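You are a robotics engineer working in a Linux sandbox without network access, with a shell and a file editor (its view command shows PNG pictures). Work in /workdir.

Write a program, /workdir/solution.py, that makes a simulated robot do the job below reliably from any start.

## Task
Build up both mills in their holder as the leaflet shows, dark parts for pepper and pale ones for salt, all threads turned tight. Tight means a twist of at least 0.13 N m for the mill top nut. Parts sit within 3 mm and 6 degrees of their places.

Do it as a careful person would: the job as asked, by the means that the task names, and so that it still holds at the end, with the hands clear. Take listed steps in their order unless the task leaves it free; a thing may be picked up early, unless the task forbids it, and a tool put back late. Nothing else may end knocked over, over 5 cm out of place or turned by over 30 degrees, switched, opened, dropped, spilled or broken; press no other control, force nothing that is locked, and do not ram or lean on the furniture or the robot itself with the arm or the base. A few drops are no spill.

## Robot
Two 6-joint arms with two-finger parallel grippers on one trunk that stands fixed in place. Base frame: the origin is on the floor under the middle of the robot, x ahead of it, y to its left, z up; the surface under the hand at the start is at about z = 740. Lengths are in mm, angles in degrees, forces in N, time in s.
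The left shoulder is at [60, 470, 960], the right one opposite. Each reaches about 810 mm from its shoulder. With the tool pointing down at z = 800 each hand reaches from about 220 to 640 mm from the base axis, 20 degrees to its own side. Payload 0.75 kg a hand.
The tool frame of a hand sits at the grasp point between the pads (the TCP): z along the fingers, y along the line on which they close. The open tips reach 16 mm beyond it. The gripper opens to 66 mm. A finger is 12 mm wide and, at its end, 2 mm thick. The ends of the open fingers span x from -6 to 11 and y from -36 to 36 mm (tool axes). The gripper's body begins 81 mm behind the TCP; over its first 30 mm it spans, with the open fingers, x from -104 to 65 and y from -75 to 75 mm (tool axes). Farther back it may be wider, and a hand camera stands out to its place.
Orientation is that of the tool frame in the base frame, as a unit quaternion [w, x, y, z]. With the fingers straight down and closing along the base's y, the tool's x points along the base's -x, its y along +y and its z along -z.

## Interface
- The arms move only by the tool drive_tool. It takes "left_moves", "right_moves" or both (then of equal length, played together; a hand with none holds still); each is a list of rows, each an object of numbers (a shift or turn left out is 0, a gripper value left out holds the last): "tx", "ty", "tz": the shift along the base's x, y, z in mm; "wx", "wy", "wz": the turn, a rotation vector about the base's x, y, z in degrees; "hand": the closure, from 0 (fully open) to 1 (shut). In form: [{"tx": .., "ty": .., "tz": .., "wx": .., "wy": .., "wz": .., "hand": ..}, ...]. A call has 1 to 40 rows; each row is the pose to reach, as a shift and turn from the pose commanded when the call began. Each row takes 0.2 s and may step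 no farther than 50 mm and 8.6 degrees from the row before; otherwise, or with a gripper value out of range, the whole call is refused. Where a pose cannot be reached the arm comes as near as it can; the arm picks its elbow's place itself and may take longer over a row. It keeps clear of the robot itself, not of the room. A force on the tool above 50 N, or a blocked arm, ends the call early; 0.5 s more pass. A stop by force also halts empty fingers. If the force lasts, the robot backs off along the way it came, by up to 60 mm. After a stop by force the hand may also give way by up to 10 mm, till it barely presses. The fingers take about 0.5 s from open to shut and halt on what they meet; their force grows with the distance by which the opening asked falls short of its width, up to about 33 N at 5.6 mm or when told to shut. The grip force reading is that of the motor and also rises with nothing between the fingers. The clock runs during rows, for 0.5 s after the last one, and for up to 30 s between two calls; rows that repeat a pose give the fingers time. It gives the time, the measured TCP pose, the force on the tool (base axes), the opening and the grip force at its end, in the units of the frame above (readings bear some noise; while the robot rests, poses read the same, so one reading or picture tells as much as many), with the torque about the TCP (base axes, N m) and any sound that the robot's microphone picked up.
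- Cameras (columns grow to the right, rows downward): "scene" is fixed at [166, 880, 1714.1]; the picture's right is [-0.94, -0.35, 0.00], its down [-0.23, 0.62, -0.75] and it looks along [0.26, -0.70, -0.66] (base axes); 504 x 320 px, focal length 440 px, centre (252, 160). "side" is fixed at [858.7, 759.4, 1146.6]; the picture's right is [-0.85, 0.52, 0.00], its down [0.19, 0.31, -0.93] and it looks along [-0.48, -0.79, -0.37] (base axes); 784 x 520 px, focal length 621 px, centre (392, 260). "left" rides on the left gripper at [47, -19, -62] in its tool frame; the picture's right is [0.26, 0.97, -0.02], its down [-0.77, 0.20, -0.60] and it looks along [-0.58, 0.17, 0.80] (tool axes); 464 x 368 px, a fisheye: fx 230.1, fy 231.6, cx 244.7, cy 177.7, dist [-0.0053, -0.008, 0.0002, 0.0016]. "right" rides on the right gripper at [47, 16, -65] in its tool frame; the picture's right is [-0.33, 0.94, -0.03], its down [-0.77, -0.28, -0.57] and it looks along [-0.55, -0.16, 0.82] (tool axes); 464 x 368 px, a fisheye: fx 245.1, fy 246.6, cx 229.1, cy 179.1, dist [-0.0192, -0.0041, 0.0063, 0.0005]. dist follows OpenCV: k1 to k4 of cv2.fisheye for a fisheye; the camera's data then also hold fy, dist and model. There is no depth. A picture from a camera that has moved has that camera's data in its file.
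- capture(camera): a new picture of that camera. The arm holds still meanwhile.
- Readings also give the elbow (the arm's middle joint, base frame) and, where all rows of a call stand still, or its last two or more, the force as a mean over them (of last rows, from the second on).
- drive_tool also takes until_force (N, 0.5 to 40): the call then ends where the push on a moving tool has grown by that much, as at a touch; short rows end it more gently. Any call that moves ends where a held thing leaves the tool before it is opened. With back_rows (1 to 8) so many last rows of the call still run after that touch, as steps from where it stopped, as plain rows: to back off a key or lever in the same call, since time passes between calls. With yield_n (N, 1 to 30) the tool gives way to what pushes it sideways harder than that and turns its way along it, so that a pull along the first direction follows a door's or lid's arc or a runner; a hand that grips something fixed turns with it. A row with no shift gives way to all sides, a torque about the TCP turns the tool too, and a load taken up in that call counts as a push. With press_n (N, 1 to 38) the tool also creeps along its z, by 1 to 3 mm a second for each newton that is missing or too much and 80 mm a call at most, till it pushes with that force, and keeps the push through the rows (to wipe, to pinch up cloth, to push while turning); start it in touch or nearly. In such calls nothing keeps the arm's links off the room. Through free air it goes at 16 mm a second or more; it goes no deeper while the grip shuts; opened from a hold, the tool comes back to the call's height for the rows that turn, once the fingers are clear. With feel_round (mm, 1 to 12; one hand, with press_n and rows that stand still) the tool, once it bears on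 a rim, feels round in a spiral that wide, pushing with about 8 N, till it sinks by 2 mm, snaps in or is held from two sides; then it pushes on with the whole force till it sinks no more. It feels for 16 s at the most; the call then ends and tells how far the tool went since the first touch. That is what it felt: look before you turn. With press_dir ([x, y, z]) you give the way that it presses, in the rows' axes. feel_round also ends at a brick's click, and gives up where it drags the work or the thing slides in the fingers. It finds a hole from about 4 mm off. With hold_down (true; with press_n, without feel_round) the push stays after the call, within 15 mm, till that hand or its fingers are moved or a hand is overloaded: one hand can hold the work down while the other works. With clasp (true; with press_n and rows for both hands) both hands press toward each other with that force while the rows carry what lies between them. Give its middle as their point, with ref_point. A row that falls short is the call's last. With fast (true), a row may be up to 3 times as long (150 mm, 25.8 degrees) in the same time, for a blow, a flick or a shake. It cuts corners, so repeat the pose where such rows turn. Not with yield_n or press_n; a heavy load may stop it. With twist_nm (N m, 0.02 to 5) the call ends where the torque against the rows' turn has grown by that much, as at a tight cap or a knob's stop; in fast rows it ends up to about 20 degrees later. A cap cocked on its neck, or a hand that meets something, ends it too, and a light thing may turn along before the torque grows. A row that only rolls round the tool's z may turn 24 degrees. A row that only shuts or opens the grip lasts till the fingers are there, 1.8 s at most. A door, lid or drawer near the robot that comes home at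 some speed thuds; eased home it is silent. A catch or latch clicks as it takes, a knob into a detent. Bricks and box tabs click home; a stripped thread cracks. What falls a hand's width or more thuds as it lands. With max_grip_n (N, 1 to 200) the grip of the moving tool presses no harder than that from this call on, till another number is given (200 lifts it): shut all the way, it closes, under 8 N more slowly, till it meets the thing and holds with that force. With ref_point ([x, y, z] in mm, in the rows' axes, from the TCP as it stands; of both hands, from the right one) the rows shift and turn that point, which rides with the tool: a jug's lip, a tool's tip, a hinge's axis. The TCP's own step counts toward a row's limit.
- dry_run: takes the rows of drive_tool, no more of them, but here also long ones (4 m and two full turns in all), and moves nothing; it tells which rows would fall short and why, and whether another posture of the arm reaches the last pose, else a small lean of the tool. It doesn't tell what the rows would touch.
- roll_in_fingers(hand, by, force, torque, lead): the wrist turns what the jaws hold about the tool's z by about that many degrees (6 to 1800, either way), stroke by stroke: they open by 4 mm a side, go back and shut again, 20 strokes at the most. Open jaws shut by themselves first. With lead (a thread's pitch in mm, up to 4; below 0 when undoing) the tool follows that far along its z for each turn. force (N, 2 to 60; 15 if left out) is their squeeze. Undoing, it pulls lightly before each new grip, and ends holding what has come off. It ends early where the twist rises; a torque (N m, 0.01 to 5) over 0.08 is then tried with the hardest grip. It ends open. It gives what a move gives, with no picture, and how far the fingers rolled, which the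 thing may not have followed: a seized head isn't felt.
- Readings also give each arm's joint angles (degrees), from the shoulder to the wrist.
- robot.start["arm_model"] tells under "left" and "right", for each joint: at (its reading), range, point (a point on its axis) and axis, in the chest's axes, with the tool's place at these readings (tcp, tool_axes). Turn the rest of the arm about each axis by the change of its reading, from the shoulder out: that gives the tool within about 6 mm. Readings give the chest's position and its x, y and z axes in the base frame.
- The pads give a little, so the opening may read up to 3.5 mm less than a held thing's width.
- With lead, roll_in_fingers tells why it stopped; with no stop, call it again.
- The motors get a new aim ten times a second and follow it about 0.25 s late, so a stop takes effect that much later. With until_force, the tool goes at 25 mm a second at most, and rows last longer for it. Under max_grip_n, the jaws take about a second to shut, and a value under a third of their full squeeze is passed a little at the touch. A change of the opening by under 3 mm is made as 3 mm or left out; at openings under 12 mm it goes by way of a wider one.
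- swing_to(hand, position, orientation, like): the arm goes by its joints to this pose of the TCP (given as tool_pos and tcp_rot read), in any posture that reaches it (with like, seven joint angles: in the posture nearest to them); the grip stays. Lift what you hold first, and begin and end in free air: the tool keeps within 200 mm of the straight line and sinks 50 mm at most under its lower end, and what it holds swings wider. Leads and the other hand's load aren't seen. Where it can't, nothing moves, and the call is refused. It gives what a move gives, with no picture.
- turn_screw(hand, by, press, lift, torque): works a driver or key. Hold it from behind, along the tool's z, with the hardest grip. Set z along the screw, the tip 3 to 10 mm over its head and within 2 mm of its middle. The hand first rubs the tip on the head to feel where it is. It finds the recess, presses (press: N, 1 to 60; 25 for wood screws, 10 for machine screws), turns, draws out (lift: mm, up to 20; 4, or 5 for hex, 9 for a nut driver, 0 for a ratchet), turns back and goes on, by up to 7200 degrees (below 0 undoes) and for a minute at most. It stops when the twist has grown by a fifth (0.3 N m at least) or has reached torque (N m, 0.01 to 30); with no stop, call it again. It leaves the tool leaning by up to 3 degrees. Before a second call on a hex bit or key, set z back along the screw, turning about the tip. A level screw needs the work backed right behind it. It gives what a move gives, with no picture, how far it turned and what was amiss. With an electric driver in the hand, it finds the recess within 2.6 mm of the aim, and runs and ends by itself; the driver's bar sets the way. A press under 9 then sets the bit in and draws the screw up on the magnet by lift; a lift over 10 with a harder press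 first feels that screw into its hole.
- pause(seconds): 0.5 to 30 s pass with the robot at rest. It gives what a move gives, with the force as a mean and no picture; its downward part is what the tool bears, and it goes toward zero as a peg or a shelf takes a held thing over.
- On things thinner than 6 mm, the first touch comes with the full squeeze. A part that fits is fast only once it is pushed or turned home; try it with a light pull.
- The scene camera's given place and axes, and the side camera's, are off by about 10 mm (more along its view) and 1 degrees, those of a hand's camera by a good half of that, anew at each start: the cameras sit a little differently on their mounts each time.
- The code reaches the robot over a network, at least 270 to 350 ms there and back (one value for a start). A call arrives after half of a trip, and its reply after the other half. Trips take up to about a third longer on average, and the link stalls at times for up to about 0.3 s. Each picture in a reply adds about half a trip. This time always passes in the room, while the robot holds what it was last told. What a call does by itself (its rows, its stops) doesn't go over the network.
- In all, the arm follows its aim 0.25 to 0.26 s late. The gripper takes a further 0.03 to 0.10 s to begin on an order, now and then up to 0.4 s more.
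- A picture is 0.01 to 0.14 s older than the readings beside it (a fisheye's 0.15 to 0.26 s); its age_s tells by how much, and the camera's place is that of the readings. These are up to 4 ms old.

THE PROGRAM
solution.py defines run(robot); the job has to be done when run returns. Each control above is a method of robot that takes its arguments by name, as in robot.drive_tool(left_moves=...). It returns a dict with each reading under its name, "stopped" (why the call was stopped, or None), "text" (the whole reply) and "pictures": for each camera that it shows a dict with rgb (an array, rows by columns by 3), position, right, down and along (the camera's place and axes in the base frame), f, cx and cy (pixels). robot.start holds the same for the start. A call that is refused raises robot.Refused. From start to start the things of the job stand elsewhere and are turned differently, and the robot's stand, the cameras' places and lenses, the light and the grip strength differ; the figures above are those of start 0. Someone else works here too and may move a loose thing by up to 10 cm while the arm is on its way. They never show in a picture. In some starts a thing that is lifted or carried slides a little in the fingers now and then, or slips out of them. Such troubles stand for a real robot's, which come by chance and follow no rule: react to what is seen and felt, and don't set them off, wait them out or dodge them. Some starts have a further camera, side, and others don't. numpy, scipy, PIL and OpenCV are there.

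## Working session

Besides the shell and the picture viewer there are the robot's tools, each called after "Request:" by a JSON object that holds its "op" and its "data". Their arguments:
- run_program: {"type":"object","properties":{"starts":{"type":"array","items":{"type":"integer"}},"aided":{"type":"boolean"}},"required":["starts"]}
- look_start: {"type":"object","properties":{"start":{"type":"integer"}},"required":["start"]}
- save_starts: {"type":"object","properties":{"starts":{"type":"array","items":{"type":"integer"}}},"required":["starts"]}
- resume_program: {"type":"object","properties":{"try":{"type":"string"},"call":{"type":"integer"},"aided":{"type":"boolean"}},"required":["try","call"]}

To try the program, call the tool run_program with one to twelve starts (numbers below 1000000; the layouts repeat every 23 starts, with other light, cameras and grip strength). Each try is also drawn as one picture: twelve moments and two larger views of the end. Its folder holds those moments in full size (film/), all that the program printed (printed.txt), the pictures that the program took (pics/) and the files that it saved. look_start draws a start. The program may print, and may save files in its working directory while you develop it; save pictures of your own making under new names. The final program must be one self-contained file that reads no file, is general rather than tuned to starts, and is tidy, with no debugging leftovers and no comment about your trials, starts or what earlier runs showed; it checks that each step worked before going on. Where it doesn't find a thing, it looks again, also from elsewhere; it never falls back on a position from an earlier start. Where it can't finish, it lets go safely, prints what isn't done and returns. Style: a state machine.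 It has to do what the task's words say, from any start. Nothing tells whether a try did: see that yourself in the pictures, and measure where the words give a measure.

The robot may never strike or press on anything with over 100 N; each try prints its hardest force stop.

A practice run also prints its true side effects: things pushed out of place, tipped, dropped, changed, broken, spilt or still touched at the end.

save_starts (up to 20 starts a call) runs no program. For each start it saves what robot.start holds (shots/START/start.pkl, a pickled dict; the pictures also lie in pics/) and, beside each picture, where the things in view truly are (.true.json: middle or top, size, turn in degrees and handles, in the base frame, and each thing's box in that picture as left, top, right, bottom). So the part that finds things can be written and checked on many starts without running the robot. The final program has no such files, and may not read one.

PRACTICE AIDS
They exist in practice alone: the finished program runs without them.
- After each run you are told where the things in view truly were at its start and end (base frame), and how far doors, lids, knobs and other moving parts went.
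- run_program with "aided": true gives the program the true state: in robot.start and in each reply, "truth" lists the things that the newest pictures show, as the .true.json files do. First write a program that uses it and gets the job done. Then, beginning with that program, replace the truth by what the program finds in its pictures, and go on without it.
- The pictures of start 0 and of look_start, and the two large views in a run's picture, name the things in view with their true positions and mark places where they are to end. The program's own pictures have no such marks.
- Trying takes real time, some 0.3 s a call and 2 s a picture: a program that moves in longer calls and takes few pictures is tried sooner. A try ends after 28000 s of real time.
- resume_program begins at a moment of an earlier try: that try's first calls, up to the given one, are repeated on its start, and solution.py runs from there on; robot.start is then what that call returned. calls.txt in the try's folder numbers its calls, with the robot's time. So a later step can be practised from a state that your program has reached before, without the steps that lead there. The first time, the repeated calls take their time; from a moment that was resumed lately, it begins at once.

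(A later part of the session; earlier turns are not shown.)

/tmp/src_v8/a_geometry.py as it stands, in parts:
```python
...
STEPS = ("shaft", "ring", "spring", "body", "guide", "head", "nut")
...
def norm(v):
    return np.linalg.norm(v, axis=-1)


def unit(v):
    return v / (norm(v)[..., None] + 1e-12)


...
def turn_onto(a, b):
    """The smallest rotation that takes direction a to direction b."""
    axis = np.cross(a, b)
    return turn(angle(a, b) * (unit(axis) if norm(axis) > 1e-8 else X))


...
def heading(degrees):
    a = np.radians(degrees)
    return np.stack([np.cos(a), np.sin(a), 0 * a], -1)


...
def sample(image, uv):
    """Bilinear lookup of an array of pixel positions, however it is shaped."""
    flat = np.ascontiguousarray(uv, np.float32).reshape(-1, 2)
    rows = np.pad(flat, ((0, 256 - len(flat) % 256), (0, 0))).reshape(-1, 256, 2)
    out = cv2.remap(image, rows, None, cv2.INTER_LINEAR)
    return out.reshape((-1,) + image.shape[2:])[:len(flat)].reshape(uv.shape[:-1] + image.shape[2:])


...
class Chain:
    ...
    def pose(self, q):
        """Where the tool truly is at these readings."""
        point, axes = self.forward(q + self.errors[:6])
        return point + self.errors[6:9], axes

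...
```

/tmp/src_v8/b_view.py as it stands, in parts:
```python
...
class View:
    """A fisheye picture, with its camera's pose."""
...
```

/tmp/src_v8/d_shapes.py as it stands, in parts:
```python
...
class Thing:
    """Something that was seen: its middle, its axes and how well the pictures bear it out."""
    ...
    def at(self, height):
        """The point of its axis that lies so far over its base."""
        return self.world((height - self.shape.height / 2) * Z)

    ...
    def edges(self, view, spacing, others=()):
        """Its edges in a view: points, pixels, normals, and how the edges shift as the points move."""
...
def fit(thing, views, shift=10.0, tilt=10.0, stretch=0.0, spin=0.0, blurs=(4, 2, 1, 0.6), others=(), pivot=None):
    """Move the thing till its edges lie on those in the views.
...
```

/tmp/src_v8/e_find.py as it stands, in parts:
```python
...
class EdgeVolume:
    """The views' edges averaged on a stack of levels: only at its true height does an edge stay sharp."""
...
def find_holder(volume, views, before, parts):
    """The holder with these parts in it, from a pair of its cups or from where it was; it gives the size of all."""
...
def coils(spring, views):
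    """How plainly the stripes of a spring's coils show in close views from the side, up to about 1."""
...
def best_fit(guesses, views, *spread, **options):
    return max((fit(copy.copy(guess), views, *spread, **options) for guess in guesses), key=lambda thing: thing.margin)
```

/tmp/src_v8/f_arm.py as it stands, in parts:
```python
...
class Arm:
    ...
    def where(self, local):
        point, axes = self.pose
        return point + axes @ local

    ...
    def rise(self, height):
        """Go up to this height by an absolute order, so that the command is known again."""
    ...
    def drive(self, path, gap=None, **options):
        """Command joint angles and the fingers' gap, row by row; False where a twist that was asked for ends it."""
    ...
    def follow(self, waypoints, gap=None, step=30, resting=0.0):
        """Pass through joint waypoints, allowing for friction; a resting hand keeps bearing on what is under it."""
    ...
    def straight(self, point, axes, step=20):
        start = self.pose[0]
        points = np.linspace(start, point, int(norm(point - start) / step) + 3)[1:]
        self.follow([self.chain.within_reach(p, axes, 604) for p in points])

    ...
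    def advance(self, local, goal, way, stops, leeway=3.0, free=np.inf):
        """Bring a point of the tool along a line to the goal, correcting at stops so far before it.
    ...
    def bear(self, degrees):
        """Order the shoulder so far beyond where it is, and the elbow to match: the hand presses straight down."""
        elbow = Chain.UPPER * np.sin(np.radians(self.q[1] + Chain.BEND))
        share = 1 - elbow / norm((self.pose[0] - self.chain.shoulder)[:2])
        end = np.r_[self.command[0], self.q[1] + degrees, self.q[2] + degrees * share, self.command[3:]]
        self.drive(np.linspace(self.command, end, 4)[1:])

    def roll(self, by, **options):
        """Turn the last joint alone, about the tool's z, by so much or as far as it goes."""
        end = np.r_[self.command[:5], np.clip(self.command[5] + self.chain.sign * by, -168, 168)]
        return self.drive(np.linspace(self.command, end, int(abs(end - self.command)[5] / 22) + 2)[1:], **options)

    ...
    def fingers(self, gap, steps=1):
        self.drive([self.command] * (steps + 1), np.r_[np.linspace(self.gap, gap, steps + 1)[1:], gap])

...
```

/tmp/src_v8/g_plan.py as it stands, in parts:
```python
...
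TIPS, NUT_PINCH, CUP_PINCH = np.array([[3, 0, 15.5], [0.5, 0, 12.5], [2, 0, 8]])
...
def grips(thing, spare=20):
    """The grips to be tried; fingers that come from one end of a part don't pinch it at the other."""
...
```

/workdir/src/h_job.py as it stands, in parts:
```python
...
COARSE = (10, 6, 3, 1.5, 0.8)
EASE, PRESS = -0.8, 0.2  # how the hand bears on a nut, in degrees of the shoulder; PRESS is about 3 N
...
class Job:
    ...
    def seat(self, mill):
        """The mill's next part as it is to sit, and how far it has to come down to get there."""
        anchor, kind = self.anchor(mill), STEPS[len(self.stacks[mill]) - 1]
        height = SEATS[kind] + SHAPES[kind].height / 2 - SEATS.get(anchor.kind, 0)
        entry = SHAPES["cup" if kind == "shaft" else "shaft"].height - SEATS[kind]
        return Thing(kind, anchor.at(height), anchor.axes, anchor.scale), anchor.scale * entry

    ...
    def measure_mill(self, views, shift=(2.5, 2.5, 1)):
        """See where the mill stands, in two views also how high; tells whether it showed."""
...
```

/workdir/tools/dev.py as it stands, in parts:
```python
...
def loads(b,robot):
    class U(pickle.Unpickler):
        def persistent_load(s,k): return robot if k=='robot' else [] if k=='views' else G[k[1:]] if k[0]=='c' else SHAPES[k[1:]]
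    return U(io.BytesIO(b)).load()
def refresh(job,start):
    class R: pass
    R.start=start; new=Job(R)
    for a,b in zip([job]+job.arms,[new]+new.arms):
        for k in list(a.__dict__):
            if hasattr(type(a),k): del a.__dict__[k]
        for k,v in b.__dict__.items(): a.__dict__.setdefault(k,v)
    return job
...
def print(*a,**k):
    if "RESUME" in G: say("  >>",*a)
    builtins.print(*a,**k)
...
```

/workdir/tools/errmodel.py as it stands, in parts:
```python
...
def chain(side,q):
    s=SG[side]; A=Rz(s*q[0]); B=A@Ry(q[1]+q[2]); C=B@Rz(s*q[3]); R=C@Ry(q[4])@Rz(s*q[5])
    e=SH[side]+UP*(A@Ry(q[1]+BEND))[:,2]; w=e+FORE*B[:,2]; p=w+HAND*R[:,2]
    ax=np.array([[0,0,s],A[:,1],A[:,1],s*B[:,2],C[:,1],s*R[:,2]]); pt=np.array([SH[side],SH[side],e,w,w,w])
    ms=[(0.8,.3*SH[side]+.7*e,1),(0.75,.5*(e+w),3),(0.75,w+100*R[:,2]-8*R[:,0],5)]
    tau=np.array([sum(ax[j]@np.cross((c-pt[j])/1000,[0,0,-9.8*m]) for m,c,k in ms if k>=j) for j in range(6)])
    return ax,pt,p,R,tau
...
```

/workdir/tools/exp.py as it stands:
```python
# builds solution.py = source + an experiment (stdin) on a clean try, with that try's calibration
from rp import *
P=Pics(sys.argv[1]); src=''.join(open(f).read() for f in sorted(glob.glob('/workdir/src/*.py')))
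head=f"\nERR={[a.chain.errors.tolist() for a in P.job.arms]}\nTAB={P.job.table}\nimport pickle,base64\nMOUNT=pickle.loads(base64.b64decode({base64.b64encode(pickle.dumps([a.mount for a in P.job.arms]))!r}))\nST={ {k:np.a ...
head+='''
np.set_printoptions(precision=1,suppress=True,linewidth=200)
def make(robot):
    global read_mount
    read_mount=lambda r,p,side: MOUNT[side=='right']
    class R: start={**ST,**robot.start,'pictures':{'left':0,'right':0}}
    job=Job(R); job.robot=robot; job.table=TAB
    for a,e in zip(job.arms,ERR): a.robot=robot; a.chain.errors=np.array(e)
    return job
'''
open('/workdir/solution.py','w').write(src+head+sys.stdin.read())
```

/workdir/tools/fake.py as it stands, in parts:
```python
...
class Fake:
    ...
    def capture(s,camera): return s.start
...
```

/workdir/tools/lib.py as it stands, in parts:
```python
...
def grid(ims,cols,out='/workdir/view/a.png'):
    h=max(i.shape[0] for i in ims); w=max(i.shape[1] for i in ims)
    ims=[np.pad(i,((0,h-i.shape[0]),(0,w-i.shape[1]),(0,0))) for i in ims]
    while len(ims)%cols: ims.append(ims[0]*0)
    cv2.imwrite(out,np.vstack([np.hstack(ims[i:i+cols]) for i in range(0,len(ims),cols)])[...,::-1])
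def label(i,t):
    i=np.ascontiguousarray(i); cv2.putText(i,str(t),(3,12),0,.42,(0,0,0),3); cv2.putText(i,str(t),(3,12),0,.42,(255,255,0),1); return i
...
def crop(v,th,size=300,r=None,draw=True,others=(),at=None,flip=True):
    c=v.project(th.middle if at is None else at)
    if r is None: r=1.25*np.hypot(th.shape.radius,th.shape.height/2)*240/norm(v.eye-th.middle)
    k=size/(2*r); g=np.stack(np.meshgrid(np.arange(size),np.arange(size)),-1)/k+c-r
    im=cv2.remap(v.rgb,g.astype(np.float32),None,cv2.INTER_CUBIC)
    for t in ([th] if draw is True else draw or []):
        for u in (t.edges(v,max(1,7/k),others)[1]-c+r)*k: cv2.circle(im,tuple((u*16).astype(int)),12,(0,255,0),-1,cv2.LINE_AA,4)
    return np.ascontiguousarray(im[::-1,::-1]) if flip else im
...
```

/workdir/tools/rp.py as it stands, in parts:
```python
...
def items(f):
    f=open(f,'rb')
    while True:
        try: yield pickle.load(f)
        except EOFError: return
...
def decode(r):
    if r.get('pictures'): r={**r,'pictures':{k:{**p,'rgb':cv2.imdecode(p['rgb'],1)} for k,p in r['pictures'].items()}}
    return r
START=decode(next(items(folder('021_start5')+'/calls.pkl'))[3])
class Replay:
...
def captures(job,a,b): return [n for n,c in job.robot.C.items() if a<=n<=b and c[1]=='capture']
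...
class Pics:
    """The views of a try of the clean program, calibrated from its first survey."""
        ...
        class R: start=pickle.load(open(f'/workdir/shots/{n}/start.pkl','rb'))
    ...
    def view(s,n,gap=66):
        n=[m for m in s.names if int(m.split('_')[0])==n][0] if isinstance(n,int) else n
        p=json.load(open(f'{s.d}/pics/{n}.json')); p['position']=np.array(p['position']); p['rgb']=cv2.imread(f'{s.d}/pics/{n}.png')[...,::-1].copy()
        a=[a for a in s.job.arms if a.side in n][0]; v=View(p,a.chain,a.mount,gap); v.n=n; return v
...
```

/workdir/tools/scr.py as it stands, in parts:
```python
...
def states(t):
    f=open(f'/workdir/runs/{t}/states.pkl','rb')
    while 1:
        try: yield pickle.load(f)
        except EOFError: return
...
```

```bash
cd /workdir/tools; python3 exp.py 043_start105 <<'E'
def run(robot):
    job=make(robot); arm=job.arm=job.arms[0]
    nut=Thing('nut',[248.7,9,915.6],np.eye(3),1.02); grip=next(iter(grips(nut)))
    arm.rise(arm.pose[0][2]+25)
    def look():
        r=robot.capture(camera='left'); v=View(r['pictures']['left'],arm.chain,arm.mount,arm.gap); T=r.get('truth') or []
        h=[t for t in T if 'holder' in t['name']]; n=sorted([t for t in T if 'nut' in t['name']],key=lambda t:norm(t['centre']-arm.pose[0]))
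        return v,f"holder {h and np.array(h[0]['centre'])} {h and h[0]['yaw']} nut {n and np.array(n[0]['centre'])} tilt {n and n[0].get('tilt')} yaw {n and n[0]['yaw']}"
    def shut(f):
        arm.drive([arm.command]*2,0,max_grip_n=f); print('   shut',f,arm.gap,arm.reply['left_finger_force'],end=';')
    A=arm.pose[1]; A=turn_onto(A[:,2],unit(-Z+np.radians(3)*heading(140)))@A
    arm.straight(nut.at(grip.height)+22*Z-A@NUT_PINCH,A,8)
    for stroke in range(7):
        v,s=look(); nut=fit(Thing('nut',nut.middle,np.eye(3),nut.scale),[v],(3,3,1.5),0,blurs=COARSE); print('\n',stroke,s)
        if nut.margin<.15: break
        pinch=nut.at(grip.height)
        arm.advance(NUT_PINCH,pinch,-Z,np.r_[np.arange(0,(arm.where(NUT_PINCH)-pinch)[2],7)[:0:-1],1,.5,0],free=12)
        if stroke==0:
            for f in (200,11,200,8,200,14,200): shut(f)
            for g in (2,30,2.5,30,1.5): arm.fingers(max(0,grip.width-g)); print('   gap',g,arm.gap,arm.reply['left_finger_force'],end=';')
        shut(11); arm.bear(PRESS); print(' tilt',np.degrees(arm.pose[1][:2,2]))
        if stroke<3: arm.roll(360); print('   twist',arm.twist,arm.reply['left_finger_force'])
        else:
            T=[0]
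            while arm.chain.sign*arm.command[5]<167 and sum(t>10 for t in T[-6:])<5: arm.roll(9 if T[-1]<10 else 4); T.append(round(100*arm.twist))
            print('   ',*T,look()[1])
            if sum(t>10 for t in T[-6:])>=5:
                shut(200); print(arm.twist,look()[1]); T=[]
                for _ in range(6): arm.roll(2.5); T.append(round(100*arm.twist))
                print('   ',*T,look()[1]); arm.follow([arm.q]); arm.fingers(40); print(look()[1]); break
        arm.bear(EASE); arm.fingers(grip.width+14); arm.roll(-360)
E
```

```text
(no output)
```

Request:
{"op": "resume_program", "data": {"try": "043_start105", "call": 944, "aided": true}}

```text
start 105: the program ran to its end; ended at 1747 s after 129 calls; force stops 0; side effects: the hand isn't clear of mills shaft salt; picture: runs/046_start105/film.png
truly, at the start (base frame, mm): mill holder middle [518.0, -84.0, 756.0], turned -172.0 degrees; pepper grinder shaft middle [595.0, 124.0, 826.0], turned -160.0 degrees; pepper grinder ring middle [487.0, 332.0, 749.0], turned -172.0 degrees; mill spring middle [541.0, 143.0, 763.0], turned -32.0 degrees; pepper mill body middle [570.0, 262.0, 800.0], turned -156.0 degrees; shaft guide middle [482.0, 110.0, 757.0], turned 113.0 degrees; pepper mill head middle [407.0, 316.0, 759.0], turned 175.0 degrees; salt grinder shaft middle [684.0, -281.0, 826.0], turned 72.0 degrees; salt grinder ring middle [653.0, -207.0, 749.0], turned 170.0 degrees; mill spring middle [596.0, -294.0, 763.0], turned 59.0 degrees; salt mill body middle [758.0, -405.0, 783.0], turned 89.0 degrees; shaft guide middle [573.0, -231.0, 757.0], turned -116.0 degrees; salt mill head middle [564.0, -336.0, 766.0], turned 113.0 degrees; mill top nut middle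 [493.0, 235.0, 758.0], turned -43.0 degrees; mill top nut middle [469.0, -269.0, 750.0], turned -168.0 degrees; parts board middle [507.0, 178.0, 752.0], turned -80.0 degrees
truly, at the end (base frame, mm): mill holder middle [296.0, -11.0, 756.0], turned 150.0 degrees; pepper mill body middle [341.0, -42.0, 814.0], turned 112.0 degrees; pepper mill head middle [341.0, -42.0, 883.0], turned 142.0 degrees; salt mill body middle [248.0, 13.0, 814.0], turned 180.0 degrees; salt mill head middle [249.0, 12.0, 883.0], turned 171.0 degrees; mill top nut middle [248.0, 13.0, 910.0], turned 10.0 degrees; mill top nut middle [340.0, -42.0, 910.0], turned -36.0 degrees; parts board middle [507.0, 178.0, 752.0], turned -80.0 degrees; parts board middle [600.0, -330.0, 752.0], turned -102.0 degrees

 0 holder [301.   1. 756.] 161.0 nut [248.  14. 914.] tilt 0 yaw 17.0
   shut 200 22.9 32.9;   shut 11 23.4 11.1;   shut 200 22.9 31.0;   shut 8 23.6 8.1;   shut 200 22.9 31.4;   shut 14 23.2 14.6;   shut 200 22.9 31.7;   gap 2 23.6 8.4;   gap 30 22.9 31.2;   gap 2.5 23.4 11.4;   gap 30 22.9 31.7;   gap 1.5 22.9 31.6;   shut 11 23.4 11.0; tilt [-2.4  2.3]
   twist 0.02 11.2

 1 holder [301.   1. 756.] 161.0 nut [248.  14. 913.] tilt 0 yaw 43.0
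   shut 11 23.8 9.1; tilt [-2.6  2.6]
   twist 0.0 8.9

 2 holder [301.   1. 756.] 161.0 nut [248.  14. 912.] tilt 0 yaw 70.0
   shut 11 23.7 9.4; tilt [-2.7  3. ]
   twist -0.01 9.7

 3 holder [301.   1. 756.] 161.0 nut [248.  14. 911.] tilt 0 yaw 94.0
   shut 11 23.6 9.2; tilt [-2.9  3.5]
    0 7 3 -1 0 0 3 -1 1 1 2 9 2 3 4 1 2 1 -1 6 3 6 3 5 5 1 2 1 1 0 -2 -3 3 3 2 1 3 3 4 holder [301.   1. 756.] 161.0 nut [248.  15. 910.] tilt 1 yaw 117.0

 4 holder [301.   1. 756.] 161.0 nut [248.  14. 911.] tilt 0 yaw 118.0
   shut 11 23.8 9.8; tilt [-2.9  3.8]
    0 2 -1 -2 3 5 4 -1 10 9 12 7 16 17 17 12 holder [301.   1. 756.] 161.0 nut [250.  14. 910.] tilt 1 yaw 19.0
   shut 200 23.1 32.9;0.16 holder [301.   1. 756.] 161.0 nut [250.  14. 910.] tilt 1 yaw 19.0
    18 28 19 21 25 20 holder [296. -11. 756.] 150.0 nut [250.  13. 910.] tilt 1 yaw 6.0
holder [296. -11. 756.] 150.0 nut [248.  13. 910.] tilt 0 yaw 10.0
```

```bash
cd /workdir; python3 - <<'E'
import glob,re
import numpy as np
out=[]
for f in sorted(glob.glob('runs/0[34]*/dev.txt')):
    L=open(f).read().split('\n')
    for i,l in enumerate(L):
        if l.strip().startswith('twists') and ' check ' in L[i+1]:
            t=[int(x) for x in l.split('gap')[0].split()[1:]]
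            k=next((j for j in range(len(t)) if all(x>8 for x in t[j:])),len(t))
            out.append((len(t)-k,f.split('/')[1],t[max(0,k-1):]))
print(len(out),np.bincount([o[0] for o in out]))
for o in sorted(out)[-12:]: print(*o)
E
grep -h "wrist read" runs/043*/printed.txt | awk '{printf "%s ",$7}'
```

```text
77 [ 0  0  9  9  4 14  3 10  6  5  1  5  3  2  2  0  1  1  0  0  0  0  1  0
  1]
11 042_start46 [3, 13, 16, 19, 16, 14, 26, 21, 18, 20, 26, 33]
12 034_start23 [6, 10, 20, 16, 19, 17, 20, 17, 20, 19, 20, 22, 23]
12 042_start28 [3, 11, 13, 16, 13, 15, 21, 22, 28, 22, 28, 21, 31]
12 042_start29 [7, 9, 10, 10, 16, 24, 16, 20, 20, 20, 25, 25, 24]
13 040_start22 [6, 11, 17, 18, 19, 23, 18, 24, 20, 14, 15, 23, 26, 30]
13 042_start50 [4, 10, 13, 11, 11, 16, 12, 17, 14, 18, 20, 23, 26, 27]
14 039_start27 [7, 13, 14, 14, 12, 16, 17, 16, 19, 19, 19, 21, 20, 21, 21]
14 042_start46 [5, 9, 15, 17, 17, 13, 16, 24, 17, 24, 15, 18, 24, 26, 32]
16 039_start19 [8, 9, 14, 18, 18, 15, 24, 17, 22, 16, 22, 22, 18, 19, 23, 15, 27]
17 039_start19 [7, 12, 17, 13, 21, 13, 21, 11, 23, 16, 20, 12, 21, 17, 17, 21, 20, 21]
22 034_start23 [8, 15, 14, 16, 15, 14, 12, 13, 14, 14, 16, 14, 20, 16, 16, 16, 19, 17, 22, 20, 18, 18, 20]
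24 039_start27 [7, 9, 14, 14, 11, 14, 17, 16, 13, 18, 15, 16, 14, 15, 13, 18, 20, 14, 20, 24, 19, 21, 17, 21, 24]
0.55 0.56 0.30 0.34 0.33 0.30 0.38 0.40 0.27 0.40 0.34 0.35 0.26 
```

```bash
cd /workdir/tools; python3 exp.py 043_start105 <<'E'
def run(robot):
    job=make(robot); arm=job.arm=job.arms[0]
    nut=Thing('nut',[248.7,9,915.6],np.eye(3),1.02); grip=next(iter(grips(nut)))
    arm.rise(arm.pose[0][2]+25)
    def look():
        r=robot.capture(camera='left'); v=View(r['pictures']['left'],arm.chain,arm.mount,arm.gap); T=r.get('truth') or []
        h=[t for t in T if 'holder' in t['name']]; n=sorted([t for t in T if 'nut' in t['name']],key=lambda t:norm(t['centre']-arm.pose[0]))
        return v,f"holder {h and np.array(h[0]['centre'])} {h and h[0]['yaw']} nut {n and np.array(n[0]['centre'])} tilt {n and n[0].get('tilt')} yaw {n and n[0]['yaw']}"
    def shut(f): arm.drive([arm.command]*2,0,max_grip_n=f)
    A=arm.pose[1]; A=turn_onto(A[:,2],unit(-Z+np.radians(2)*heading(140)))@A
    arm.straight(nut.at(grip.height)+22*Z-A@NUT_PINCH,A,8)
    presses=[0.2,1.5,3,5]
    for stroke in range(10):
        v,s=look(); nut=fit(Thing('nut',nut.middle,np.eye(3),nut.scale),[v],(3,3,1.5),0,blurs=COARSE); print(stroke,s)
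        if nut.margin<.15 or not presses: break
        pinch=nut.at(grip.height)
        arm.advance(NUT_PINCH,pinch,-Z,np.r_[np.arange(0,(arm.where(NUT_PINCH)-pinch)[2],7)[:0:-1],1,.5,0],free=12)
        shut(13); arm.bear(PRESS)
        if stroke<4: arm.roll(360)
        else:
            T=[0,0]
            while arm.chain.sign*arm.command[5]<167 and T[-1]+T[-2]<24: arm.roll(9); T.append(round(100*arm.twist))
            print('   soft',arm.reply['left_finger_force'],*T,look()[1],' tilt',np.degrees(arm.pose[1][:2,2]))
            if T[-1]+T[-2]>=24:
                p=presses.pop(0); F=np.array(arm.reply['left_contact_force']); at=arm.pose[0]; shut(200); arm.bear(p); print('   press',p,F,arm.reply['left_contact_force'],arm.pose[0]-at); T=[]
                for _ in range(5): arm.roll(2.5); T.append(round(100*arm.twist))
                print('   ',*T,look()[1],arm.pose[0]-at,arm.gap); arm.follow([arm.q])
        arm.bear(EASE); arm.fingers(grip.width+14); arm.roll(-360)
E
```

```text
(no output)
```

Request:
{"op": "resume_program", "data": {"try": "043_start105", "call": 944, "aided": true}}

```text
start 105: the program ran to its end; ended at 1770 s after 142 calls; force stops 0; side effects: the hand isn't clear of mills shaft salt; picture: runs/047_start105/film.png
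truly, at the start (base frame, mm): mill holder middle [518.0, -84.0, 756.0], turned -172.0 degrees; pepper grinder shaft middle [595.0, 124.0, 826.0], turned -160.0 degrees; pepper grinder ring middle [487.0, 332.0, 749.0], turned -172.0 degrees; mill spring middle [541.0, 143.0, 763.0], turned -32.0 degrees; pepper mill body middle [570.0, 262.0, 800.0], turned -156.0 degrees; shaft guide middle [482.0, 110.0, 757.0], turned 113.0 degrees; pepper mill head middle [407.0, 316.0, 759.0], turned 175.0 degrees; salt grinder shaft middle [684.0, -281.0, 826.0], turned 72.0 degrees; salt grinder ring middle [653.0, -207.0, 749.0], turned 170.0 degrees; mill spring middle [596.0, -294.0, 763.0], turned 59.0 degrees; salt mill body middle [758.0, -405.0, 783.0], turned 89.0 degrees; shaft guide middle [573.0, -231.0, 757.0], turned -116.0 degrees; salt mill head middle [564.0, -336.0, 766.0], turned 113.0 degrees; mill top nut middle [493.0, 235.0, 758.0], turned -43.0 degrees; mill top nut middle [469.0, -269.0, 750.0], turned -168.0 degrees; parts board middle [507.0, 178.0, 752.0], turned -80.0 degrees
truly, at the end (base frame, mm): mill holder middle [246.0, -38.0, 756.0], turned 92.0 degrees; pepper mill body middle [243.0, -93.0, 814.0], turned 55.0 degrees; pepper mill head middle [243.0, -93.0, 883.0], turned 85.0 degrees; salt mill body middle [240.0, 16.0, 814.0], turned 120.0 degrees; salt mill head middle [241.0, 16.0, 883.0], turned 110.0 degrees; mill top nut middle [241.0, 16.0, 910.0], turned -48.0 degrees; mill top nut middle [242.0, -92.0, 910.0], turned -94.0 degrees; parts board middle [507.0, 178.0, 752.0], turned -80.0 degrees; parts board middle [600.0, -330.0, 752.0], turned -102.0 degrees
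0 holder [301.   1. 756.] 161.0 nut [248.  14. 914.] tilt 0 yaw 17.0
1 holder [301.   1. 756.] 161.0 nut [248.  14. 913.] tilt 0 yaw 43.0
2 holder [301.   1. 756.] 161.0 nut [248.  14. 912.] tilt 0 yaw 69.0
3 holder [301.   1. 756.] 161.0 nut [248.  14. 911.] tilt 0 yaw 94.0
4 holder [301.   1. 756.] 161.0 nut [248.  14. 911.] tilt 0 yaw 119.0
   soft 12.2 0 0 7 7 4 6 3 3 4 9 11 14 holder [301.   1. 756.] 161.0 nut [250.  13. 910.] tilt 1 yaw 29.0  tilt [-2.2  2.9]
   press 0.2 [-1.5  3.3  8.8] [-0.7, -1.0, 10.5] [ 0.4 -0.3  0.1]
    15 18 16 14 22 holder [300.   0. 756.] 160.0 nut [250.  13. 910.] tilt 1 yaw 17.0 [ 0.4 -0.  -0.1] 23.4
5 holder [300.   0. 756.] 159.0 nut [248.  14. 910.] tilt 0 yaw 20.0
   soft 11.5 0 0 18 15 holder [293. -11. 756.] 148.0 nut [247.  14. 910.] tilt 1 yaw 6.0  tilt [-2.5  3.6]
   press 1.5 [-0.1  1.1  9. ] [0.3, -0.5, 20.8] [ 0.  -0.  -0.1]
    36 30 29 27 31 holder [287. -18. 756.] 139.0 nut [246.  14. 910.] tilt 1 yaw -6.0 [-0.4 -0.2 -0.2] 23.2
6 holder [286. -20. 756.] 137.0 nut [244.  14. 910.] tilt 0 yaw -2.0
   soft 10.5 0 0 19 14 holder [281. -25. 756.] 130.0 nut [243.  13. 910.] tilt 1 yaw -12.0  tilt [-2.7  4. ]
   press 3 [ 0.5 -1.7  9.3] [0.9, -2.1, 36.0] [ 0.3  0.6 -0.2]
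    25 29 37 33 42 holder [279. -27. 756.] 128.0 nut [243.  15. 910.] tilt 1 yaw -18.0 [-0.4  1.3 -1.8] 23.1
7 holder [278. -27. 756.] 127.0 nut [242.  13. 910.] tilt 0 yaw -11.0
   soft 11.1 0 0 10 12 9 9 10 20 holder [255. -38. 756.] 102.0 nut [241.  14. 910.] tilt 1 yaw -41.0  tilt [-3.2  4.4]
   press 5 [-4.5  9.   5.2] [-2.0, 5.8, 44.7] [ 0.   1.3 -4.5]
    38 52 55 61 61 holder [249. -38. 756.] 97.0 nut [241.  16. 910.] tilt 1 yaw -50.0 [ 0.3  2.3 -4.4] 22.6
8 holder [246. -38. 756.] 92.0 nut [241.  16. 910.] tilt 1 yaw -48.0
```

```bash
cd /workdir; tools/py <<'E'
P=Pics('043_start101'); ims=[]; z=P.job.table
print(z,[a.chain.errors for a in P.job.arms])
def parts(V,k,at):
    cup=best_fit([Thing('cup',[at[0]+dx,at[1]+dy,z+21+dz],np.eye(3),k) for dx in(-8,0,8) for dy in(-8,0,8) for dz in(-4,0,4)],V,3,0,blurs=COARSE)
    shaft=Thing('shaft',cup.at(75.45),np.eye(3),k); ring=Thing('ring',cup.at(7+7.6),np.eye(3),k); ring.buried=3
    return cup,shaft,ring
V=[P.view(n,62) for n in (246,248)]; cup,_,_=parts(V,1.0,(372,-25)); 
S=[P.view(n) for n in P.names[:28]]; h=find_holder(EdgeVolume(S,z),S,None,[]); k=h.scale; print('scale',k)
for ns in [(301,303),(376,378),(152,155),(194,196),(246,248)]:
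    V=[P.view(n,62) for n in ns]; cup,shaft,ring=parts(V,k,(273,9))
    r=fit(copy.copy(ring),V,(1,1,.4),1,blurs=COARSE[2:],others=[cup,shaft],pivot=0)
    sat=[(sample(v.rgb,r.edges(v,2,[cup,shaft])[1]).min(-1)>235).mean() for v in V]
    print(ns,V[0].n,cup.middle,'%.2f'%cup.margin,'ring',r.middle-ring.middle,'%.3f'%r.margin,np.array(sat))
    ims.append(label(crop(V[0],r,300,r=60,draw=[r],others=[cup,shaft]),ns))
grid(ims,3)
E
sed -n '/^def best_fit/,/^def [a-z_]*holder/p' src/e_find.py src/d_shapes.py | head -90
```

```text
747.8279715566937 [array([ 0.6, -0. ,  0.4, -2.5,  0.1,  0.6, -1.9,  1.9, -1. , -0.2,  0.5,  0. ,  0.5, -4.2, -2.2]), array([-0.1, -0.1,  0.5,  2.1, -0. , -0.3,  1.9, -1.9,  1. ,  0.2,  0.2,  0. ,  4.8, -2.3, -2.2])]
scale 0.9993070592161662
(301, 303) 301_right [268.4  13.1 770.6] 0.21 ring [ 0.2 -0.2  0.1] 0.145 [0.7 0.7]
(376, 378) 376_right [268.7  13.1 770.1] 0.21 ring [ 0.2 -0.2  0. ] 0.127 [0.7 0.8]
(152, 155) 152_left [270.6  12.4 771.3] 0.61 ring [0. 0. 0.] 0.000 [nan nan]
(194, 196) 194_right [268.6  13.1 770.1] 0.19 ring [1.5 2.1 0.4] 0.092 [0.6 0.5]
(246, 248) 246_left [270.8  12.6 771.6] 0.23 ring [-0.2 -0.2  0. ] 0.011 [0. 0.]
def best_fit(guesses, views, *spread, **options):
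    return max((fit(copy.copy(guess), views, *spread, **options) for guess in guesses), key=lambda thing: thing.margin)


# ------------------------------------------------------------------ shapes

class Turned:
    """A solid of revolution, from its half section: (radius, height) up the outside, then down the bore."""

    def __init__(self, *section):
        self.section = np.array(section, float)
        self.radius, self.height = self.section.max(0)
        self.section[:, 1] -= self.height / 2
        self.sides = np.roll(self.section, -1, 0) - self.section
        self.normals = unit(self.sides)[:, ::-1] * [1, -1]
        self.sharp = (self.normals * np.roll(self.normals, 1, 0)).sum(1) < 0.8
        solid = np.zeros((int(self.height * 8), int(self.radius * 8)), np.uint8)
        cv2.fillPoly(solid, [np.int32(np.array(section) * 8)], 1)
        self.solid = cv2.erode(solid, np.ones((4, 4)))
        i, share = spread_over(np.ceil(norm(self.sides) / 3).astype(int) * (self.normals[:, 0] > -0.1))
        at = self.section[i] + share[:, None] * self.sides[i]
        i, share = spread_over(np.ceil(at[:, 0] * 1.5).astype(int))
        self.skin = heading(360 * share) * at[i, :1] + Z * at[i, 1:]

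    def depth(self, axis):
        """How far it reaches below its middle when its axis points this way."""
        return (self.section @ [norm(axis[:2]), -axis[2]]).max()

    def contour(self, eye, spacing):
        """Points and tangents of the outline and rims that show from the eye, all in the solid's frame."""
        toward, far = bearing(eye), np.hypot(eye[0], eye[1]) + 1e-6
        (r, z), (nr, nz) = self.section.T, self.normals.T
        count = np.ceil(2 * np.pi * r / spacing).astype(int)
        i, share = spread_over(count)
        facing = [nr[k] * (far * np.cos(2 * np.pi * share) - r[i]) + nz[k] * (eye[2] - z[i]) > 0 for k in (i, i - 1)]
        shows = np.where(self.sharp[i], facing[0] | facing[1], facing[0] != facing[1])
        i, out = i[shows], heading(toward + 360 * share[shows])
        points, tangents = [out * r[i, None] + Z * z[i, None]], [out[:, [1, 0, 2]] * [-1, 1, 0]]
        graze = (r - nz * (eye[2] - z) / (nr + 1e-9)) / far
        i, share = spread_over(np.round(norm(self.sides) / spacing).astype(int) * ((abs(graze) < 1) & (nr > 0)))
        at = self.section[i] + share[:, None] * self.sides[i]
        for way in (-1, 1):
            out = heading(toward + way * np.degrees(np.arccos(graze[i])))
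            points.append(out * at[:, :1] + Z * at[:, 1:])
            tangents.append(unit(out * self.sides[i, :1] + Z * self.sides[i, 1:]))
        points, tangents = np.concatenate(points), np.concatenate(tangents)
        shows = ~self.hides(points, eye)
        return points[shows], tangents[shows]

    def hides(self, points, eye):
        way = unit(eye - points)
        reach = np.hypot(self.radius, self.height / 2)
        nearest = -(points * way).sum(1)
        along = np.linspace(np.maximum(nearest - reach, 1), np.maximum(nearest + reach, 1), 24, axis=1)
        ray = points[:, None] + way[:, None] * along[..., None]
        return sample(self.solid, 8 * np.stack([norm(ray[..., :2]), ray[..., 2] + self.height / 2], -1)).any(1)


def spread_over(counts):
    """For so many even samples on each item: the item's number and the share of the way along it."""
    item = np.repeat(np.arange(len(counts)), counts)
    return item, (np.arange(len(item)) - (np.cumsum(counts) - counts)[item] + 0.5) / counts[item]


def along_lines(starts, ends, spacing):
    """Points and tangents on straight edges."""
    i, share = spread_over(np.ceil(norm(ends - starts) / spacing).astype(int))
    return starts[i] + share[:, None] * (ends - starts)[i], unit(ends - starts)[i]


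class Keyed(Turned):
    """A turned solid that is six-sided between two heights: a shaft's foot, or the socket for it."""

    def __init__(self, corner, low, high, *section):
        super().__init__(*section)
        self.corner, self.high = corner, high - self.height / 2
        ring = corner * heading(np.arange(30, 360, 60)) + (low - self.height / 2) * Z
        self.lines = np.r_[ring, ring], np.r_[np.roll(ring, 1, 0), ring + (high - low) * Z]

    def contour(self, eye, spacing):
        points, tangents = super().contour(eye, spacing)
        keep = (norm(points[:, :2]) > self.corner) | (points[:, 2] > self.high + 0.1)
        flats = np.array(along_lines(*self.lines, spacing))
        return np.concatenate([(points[keep], tangents[keep]), flats[:, ~self.hides(flats[0], eye)]], 1)


class Plate:
    """A rectangular plate with turned solids (shape, place) on it; the frame's origin is under the plate."""

    def __init__(self, corner, *fittings):<stdin>:13: RuntimeWarning: Mean of empty slice.
numpy/_core/_methods.py:144: RuntimeWarning: invalid value encountered in scalar divide
  ret = ret.dtype.type(ret / rcount)
```

View /workdir/view/a.png

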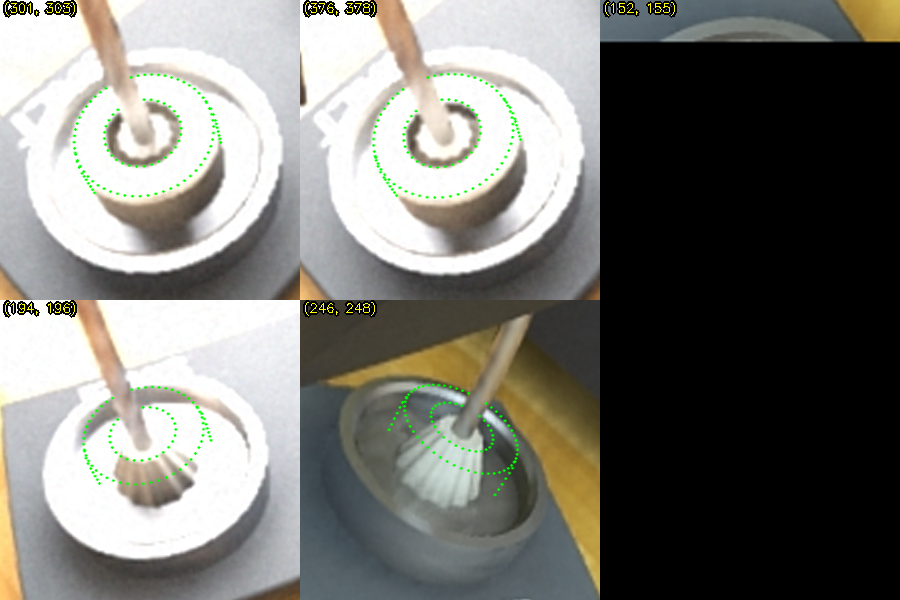

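```bash
cd /workdir; python3 - <<'E'
import glob,cv2,numpy as np,os
seen={}
for d in sorted(glob.glob('runs/0[2-4]*_start*')):
    s=int(d.split('start')[-1])
    if s in seen: continue
    r=[]
    for side in('left','right'):
        F=sorted(glob.glob(f'{d}/pics/*_{side}.png'))[1:9]
        if len(F)<8: break
        r.append(np.mean([(cv2.imread(f).min(-1)>240).mean() for f in F]))
    if len(r)==2: seen[s]=r
print(len(seen),[(s,round(100*r[0]),round(100*r[1])) for s,r in sorted(seen.items(),key=lambda e:-max(e[1]))[:10]])
E
cat > tools/t_check.py <<'E'
# margins of present and absent parts in the checks of dev runs, optionally overexposed
from rp import *
import collections
gain=float(sys.argv[1]); R=collections.defaultdict(list)
def bright(job,n):
    C=job.robot.C; side=C[n][2]['camera']; a=[a for a in job.arms if a.side==side][0]; p=decode(C[n][3])['pictures'][side]
    return View({**p,'rgb':np.uint8(np.clip(p['rgb']*gain,0,255))},a.chain,a.mount,62)
def evidence(job,V):
    stack=job.stacks[job.mill]; seat,_=job.seat(job.mill); stack.append(seat); job.measure_mill(V); seat=stack.pop()
    seat.buried={"shaft":7,"ring":3,"body":10}.get(seat.kind,-np.inf)
    home=fit(copy.copy(seat),V,(1,1,.4),1,blurs=COARSE[2:],others=stack,pivot=0)
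    return home,coils(home,V) if home.kind=='spring' else home.margin
for d in sorted(sum([glob.glob('/workdir/runs/'+g) for g in sys.argv[2:]],[])):
    S=list(items(d+'/states.pkl')); Rp=Replay(d[14:])
    for (n,name,b),(m,nx,b2) in zip(S,S[1:]):
        if name!='check' or nx!='choose': continue
        job=refresh(loads(b,Rp),START); V=[bright(job,i) for i in captures(job,n+1,m)]
        home,e=evidence(job,V); R[home.kind,1].append(e)
        if home.kind!='nut':
            job.stacks[job.mill].append(home); home,e=evidence(job,V); R[home.kind,0].append(e)
for k in STEPS: print(gain,k,'present',np.sort(R[k,1])[:6],'med %.2f'%np.median(R[k,1]),'absent',np.sort(R[k,0])[-5:])
E
cd tools; export OMP_NUM_THREADS=1 OPENBLAS_NUM_THREADS=1; (python3 t_check.py 1 '04[12]_*' > /tmp/c1 &  python3 t_check.py 1.7 '04[12]_*' > /tmp/c2; wait); cat /tmp/c1 /tmp/c2
```

```text
44 [(6, 8, 0), (101, 0, 3), (19, 0, 3), (38, 3, 1), (28, 1, 3), (5, 0, 2), (22, 1, 0), (100, 0, 1), (107, 1, 0), (102, 0, 1)]
1.0 shaft present [0.4 0.4 0.4 0.4 0.4 0.4] med 0.43 absent []
1.0 ring present [0.2 0.2 0.2 0.3 0.3 0.3] med 0.34 absent [0.1 0.1 0.1 0.1 0.1]
1.0 spring present [0.3 0.4 0.5 0.5 0.6 0.6] med 0.66 absent [0.1 0.1 0.1 0.2 0.2]
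1.0 body present [0.2 0.3 0.3 0.3 0.3 0.3] med 0.36 absent [0. 0. 0. 0. 0.]
1.0 guide present [0.2 0.2 0.2 0.2 0.2 0.2] med 0.30 absent [0.1 0.1 0.1 0.1 0.1]
1.0 head present [0.3 0.3 0.4 0.4 0.4 0.4] med 0.43 absent [0.1 0.1 0.2 0.2 0.2]
1.0 nut present [0.2 0.3 0.3 0.3 0.3 0.3] med 0.36 absent [0. 0. 0. 0. 0.]
1.7 shaft present [0.2 0.2 0.2 0.2 0.2 0.2] med 0.33 absent []
1.7 ring present [0.1 0.1 0.1 0.1 0.1 0.1] med 0.23 absent [0.1 0.1 0.1 0.1 0.1]
1.7 spring present [0.2 0.4 0.4 0.4 0.4 0.4] med 0.60 absent [0.1 0.1 0.1 0.1 0.1]
1.7 body present [0.  0.1 0.1 0.1 0.1 0.1] med 0.28 absent [0.  0.  0.  0.  0.1]
1.7 guide present [0.1 0.2 0.2 0.2 0.2 0.2] med 0.24 absent [0.1 0.1 0.1 0.1 0.2]
1.7 head present [0.1 0.1 0.1 0.1 0.1 0.1] med 0.33 absent [0.1 0.1 0.2 0.2 0.2]
1.7 nut present [0.1 0.1 0.2 0.2 0.2 0.2] med 0.24 absent [0. 0. 0. 0. 0.]
```

```bash
cd /workdir/tools; sed -i 's/^for k in STEPS: print/np.set_printoptions(precision=2)\nfor k in STEPS: print/' t_check.py; export OMP_NUM_THREADS=1 OPENBLAS_NUM_THREADS=1; (python3 t_check.py 1 '04[012]_*' '039_*' > /tmp/c1 2>&1 &  python3 t_check.py 1.5 '04[12]_*' > /tmp/c2; wait); tail -8 /tmp/c1; cat /tmp/c2; sed -n '/^def coils/,/^def /p;/^def still_stands/,/^def /p' ../src/e_find.py
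```

```text
1.0 shaft present [0.32 0.33 0.35 0.36 0.37 0.37] med 0.43 absent []
1.0 ring present [0.21 0.22 0.22 0.22 0.25 0.26] med 0.35 absent [0.08 0.09 0.09 0.09 0.11]
1.0 spring present [0.19 0.21 0.23 0.24 0.32 0.35] med 0.66 absent [0.16 0.17 0.17 0.17 0.25]
1.0 body present [0.21 0.22 0.24 0.24 0.25 0.26] med 0.34 absent [0.04 0.04 0.04 0.04 0.04]
1.0 guide present [0.16 0.17 0.17 0.19 0.19 0.2 ] med 0.33 absent [0.14 0.14 0.15 0.15 0.15]
1.0 head present [0.3  0.31 0.32 0.33 0.33 0.34] med 0.41 absent [0.16 0.17 0.17 0.17 0.17]
1.0 nut present [0.25 0.25 0.26 0.27 0.28 0.29] med 0.36 absent [0.03 0.03 0.04 0.04 0.05]
1.5 shaft present [0.25 0.25 0.27 0.28 0.3  0.3 ] med 0.38 absent []
1.5 ring present [0.09 0.12 0.12 0.12 0.12 0.13] med 0.27 absent [0.06 0.08 0.08 0.09 0.1 ]
1.5 spring present [0.29 0.36 0.37 0.44 0.45 0.47] med 0.61 absent [0.12 0.13 0.13 0.13 0.14]
1.5 body present [0.07 0.07 0.09 0.1  0.1  0.11] med 0.29 absent [0.03 0.03 0.04 0.04 0.05]
1.5 guide present [0.13 0.18 0.19 0.2  0.2  0.22] med 0.26 absent [0.14 0.14 0.15 0.15 0.16]
1.5 head present [0.15 0.16 0.17 0.19 0.19 0.21] med 0.37 absent [0.14 0.14 0.15 0.16 0.16]
1.5 nut present [0.1  0.16 0.19 0.22 0.23 0.23] med 0.27 absent [0.02 0.02 0.03 0.03 0.04]
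def still_stands(stack, views):
    """Whether the views of either hand show one of a mill's tall parts, if it has any."""
    margins = []
    for chain in {view.chain for view in views}:
        near = nearest_views([view for view in views if view.chain is chain], stack[0].middle + 70 * Z)
        margins += [fit(copy.copy(part), near, 2, 2, others=[other for other in stack if other is not part]).margin
                    for part in stack if near and part.kind in ("shaft", "body", "head")]
    return max(margins, default=1) > 0.075


# The edge margin that a well seen part of each kind has.
TYPICAL = {"shaft": 0.28, "ring": 0.33, "spring": 0.22, "body": 0.24, "guide": 0.3, "head": 0.42, "nut": 0.33}


def glitter(spring, views):
def coils(spring, views):
    """How plainly the stripes of a spring's coils show in close views from the side, up to about 1."""
    heights, scores = np.linspace(-8, 12, 60)[:, None], []
    for view in views:
        front = 5.2 * heading(bearing(spring.local(view.eye)) + np.arange(-50, 51, 20))
        uv = view.project(spring.world(front[:, None] + heights * Z))
        tones = np.diff(sample(view.tones.mean(2), uv)) * np.hanning(59)
        scores.append((abs(tones @ np.exp(2j * np.pi * heights[1:] / 3.1)) ** 2).sum() / (tones ** 2 + 0.3).sum() / 20)
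    return np.mean(scores)


def cone_margin(shaft, views):
```

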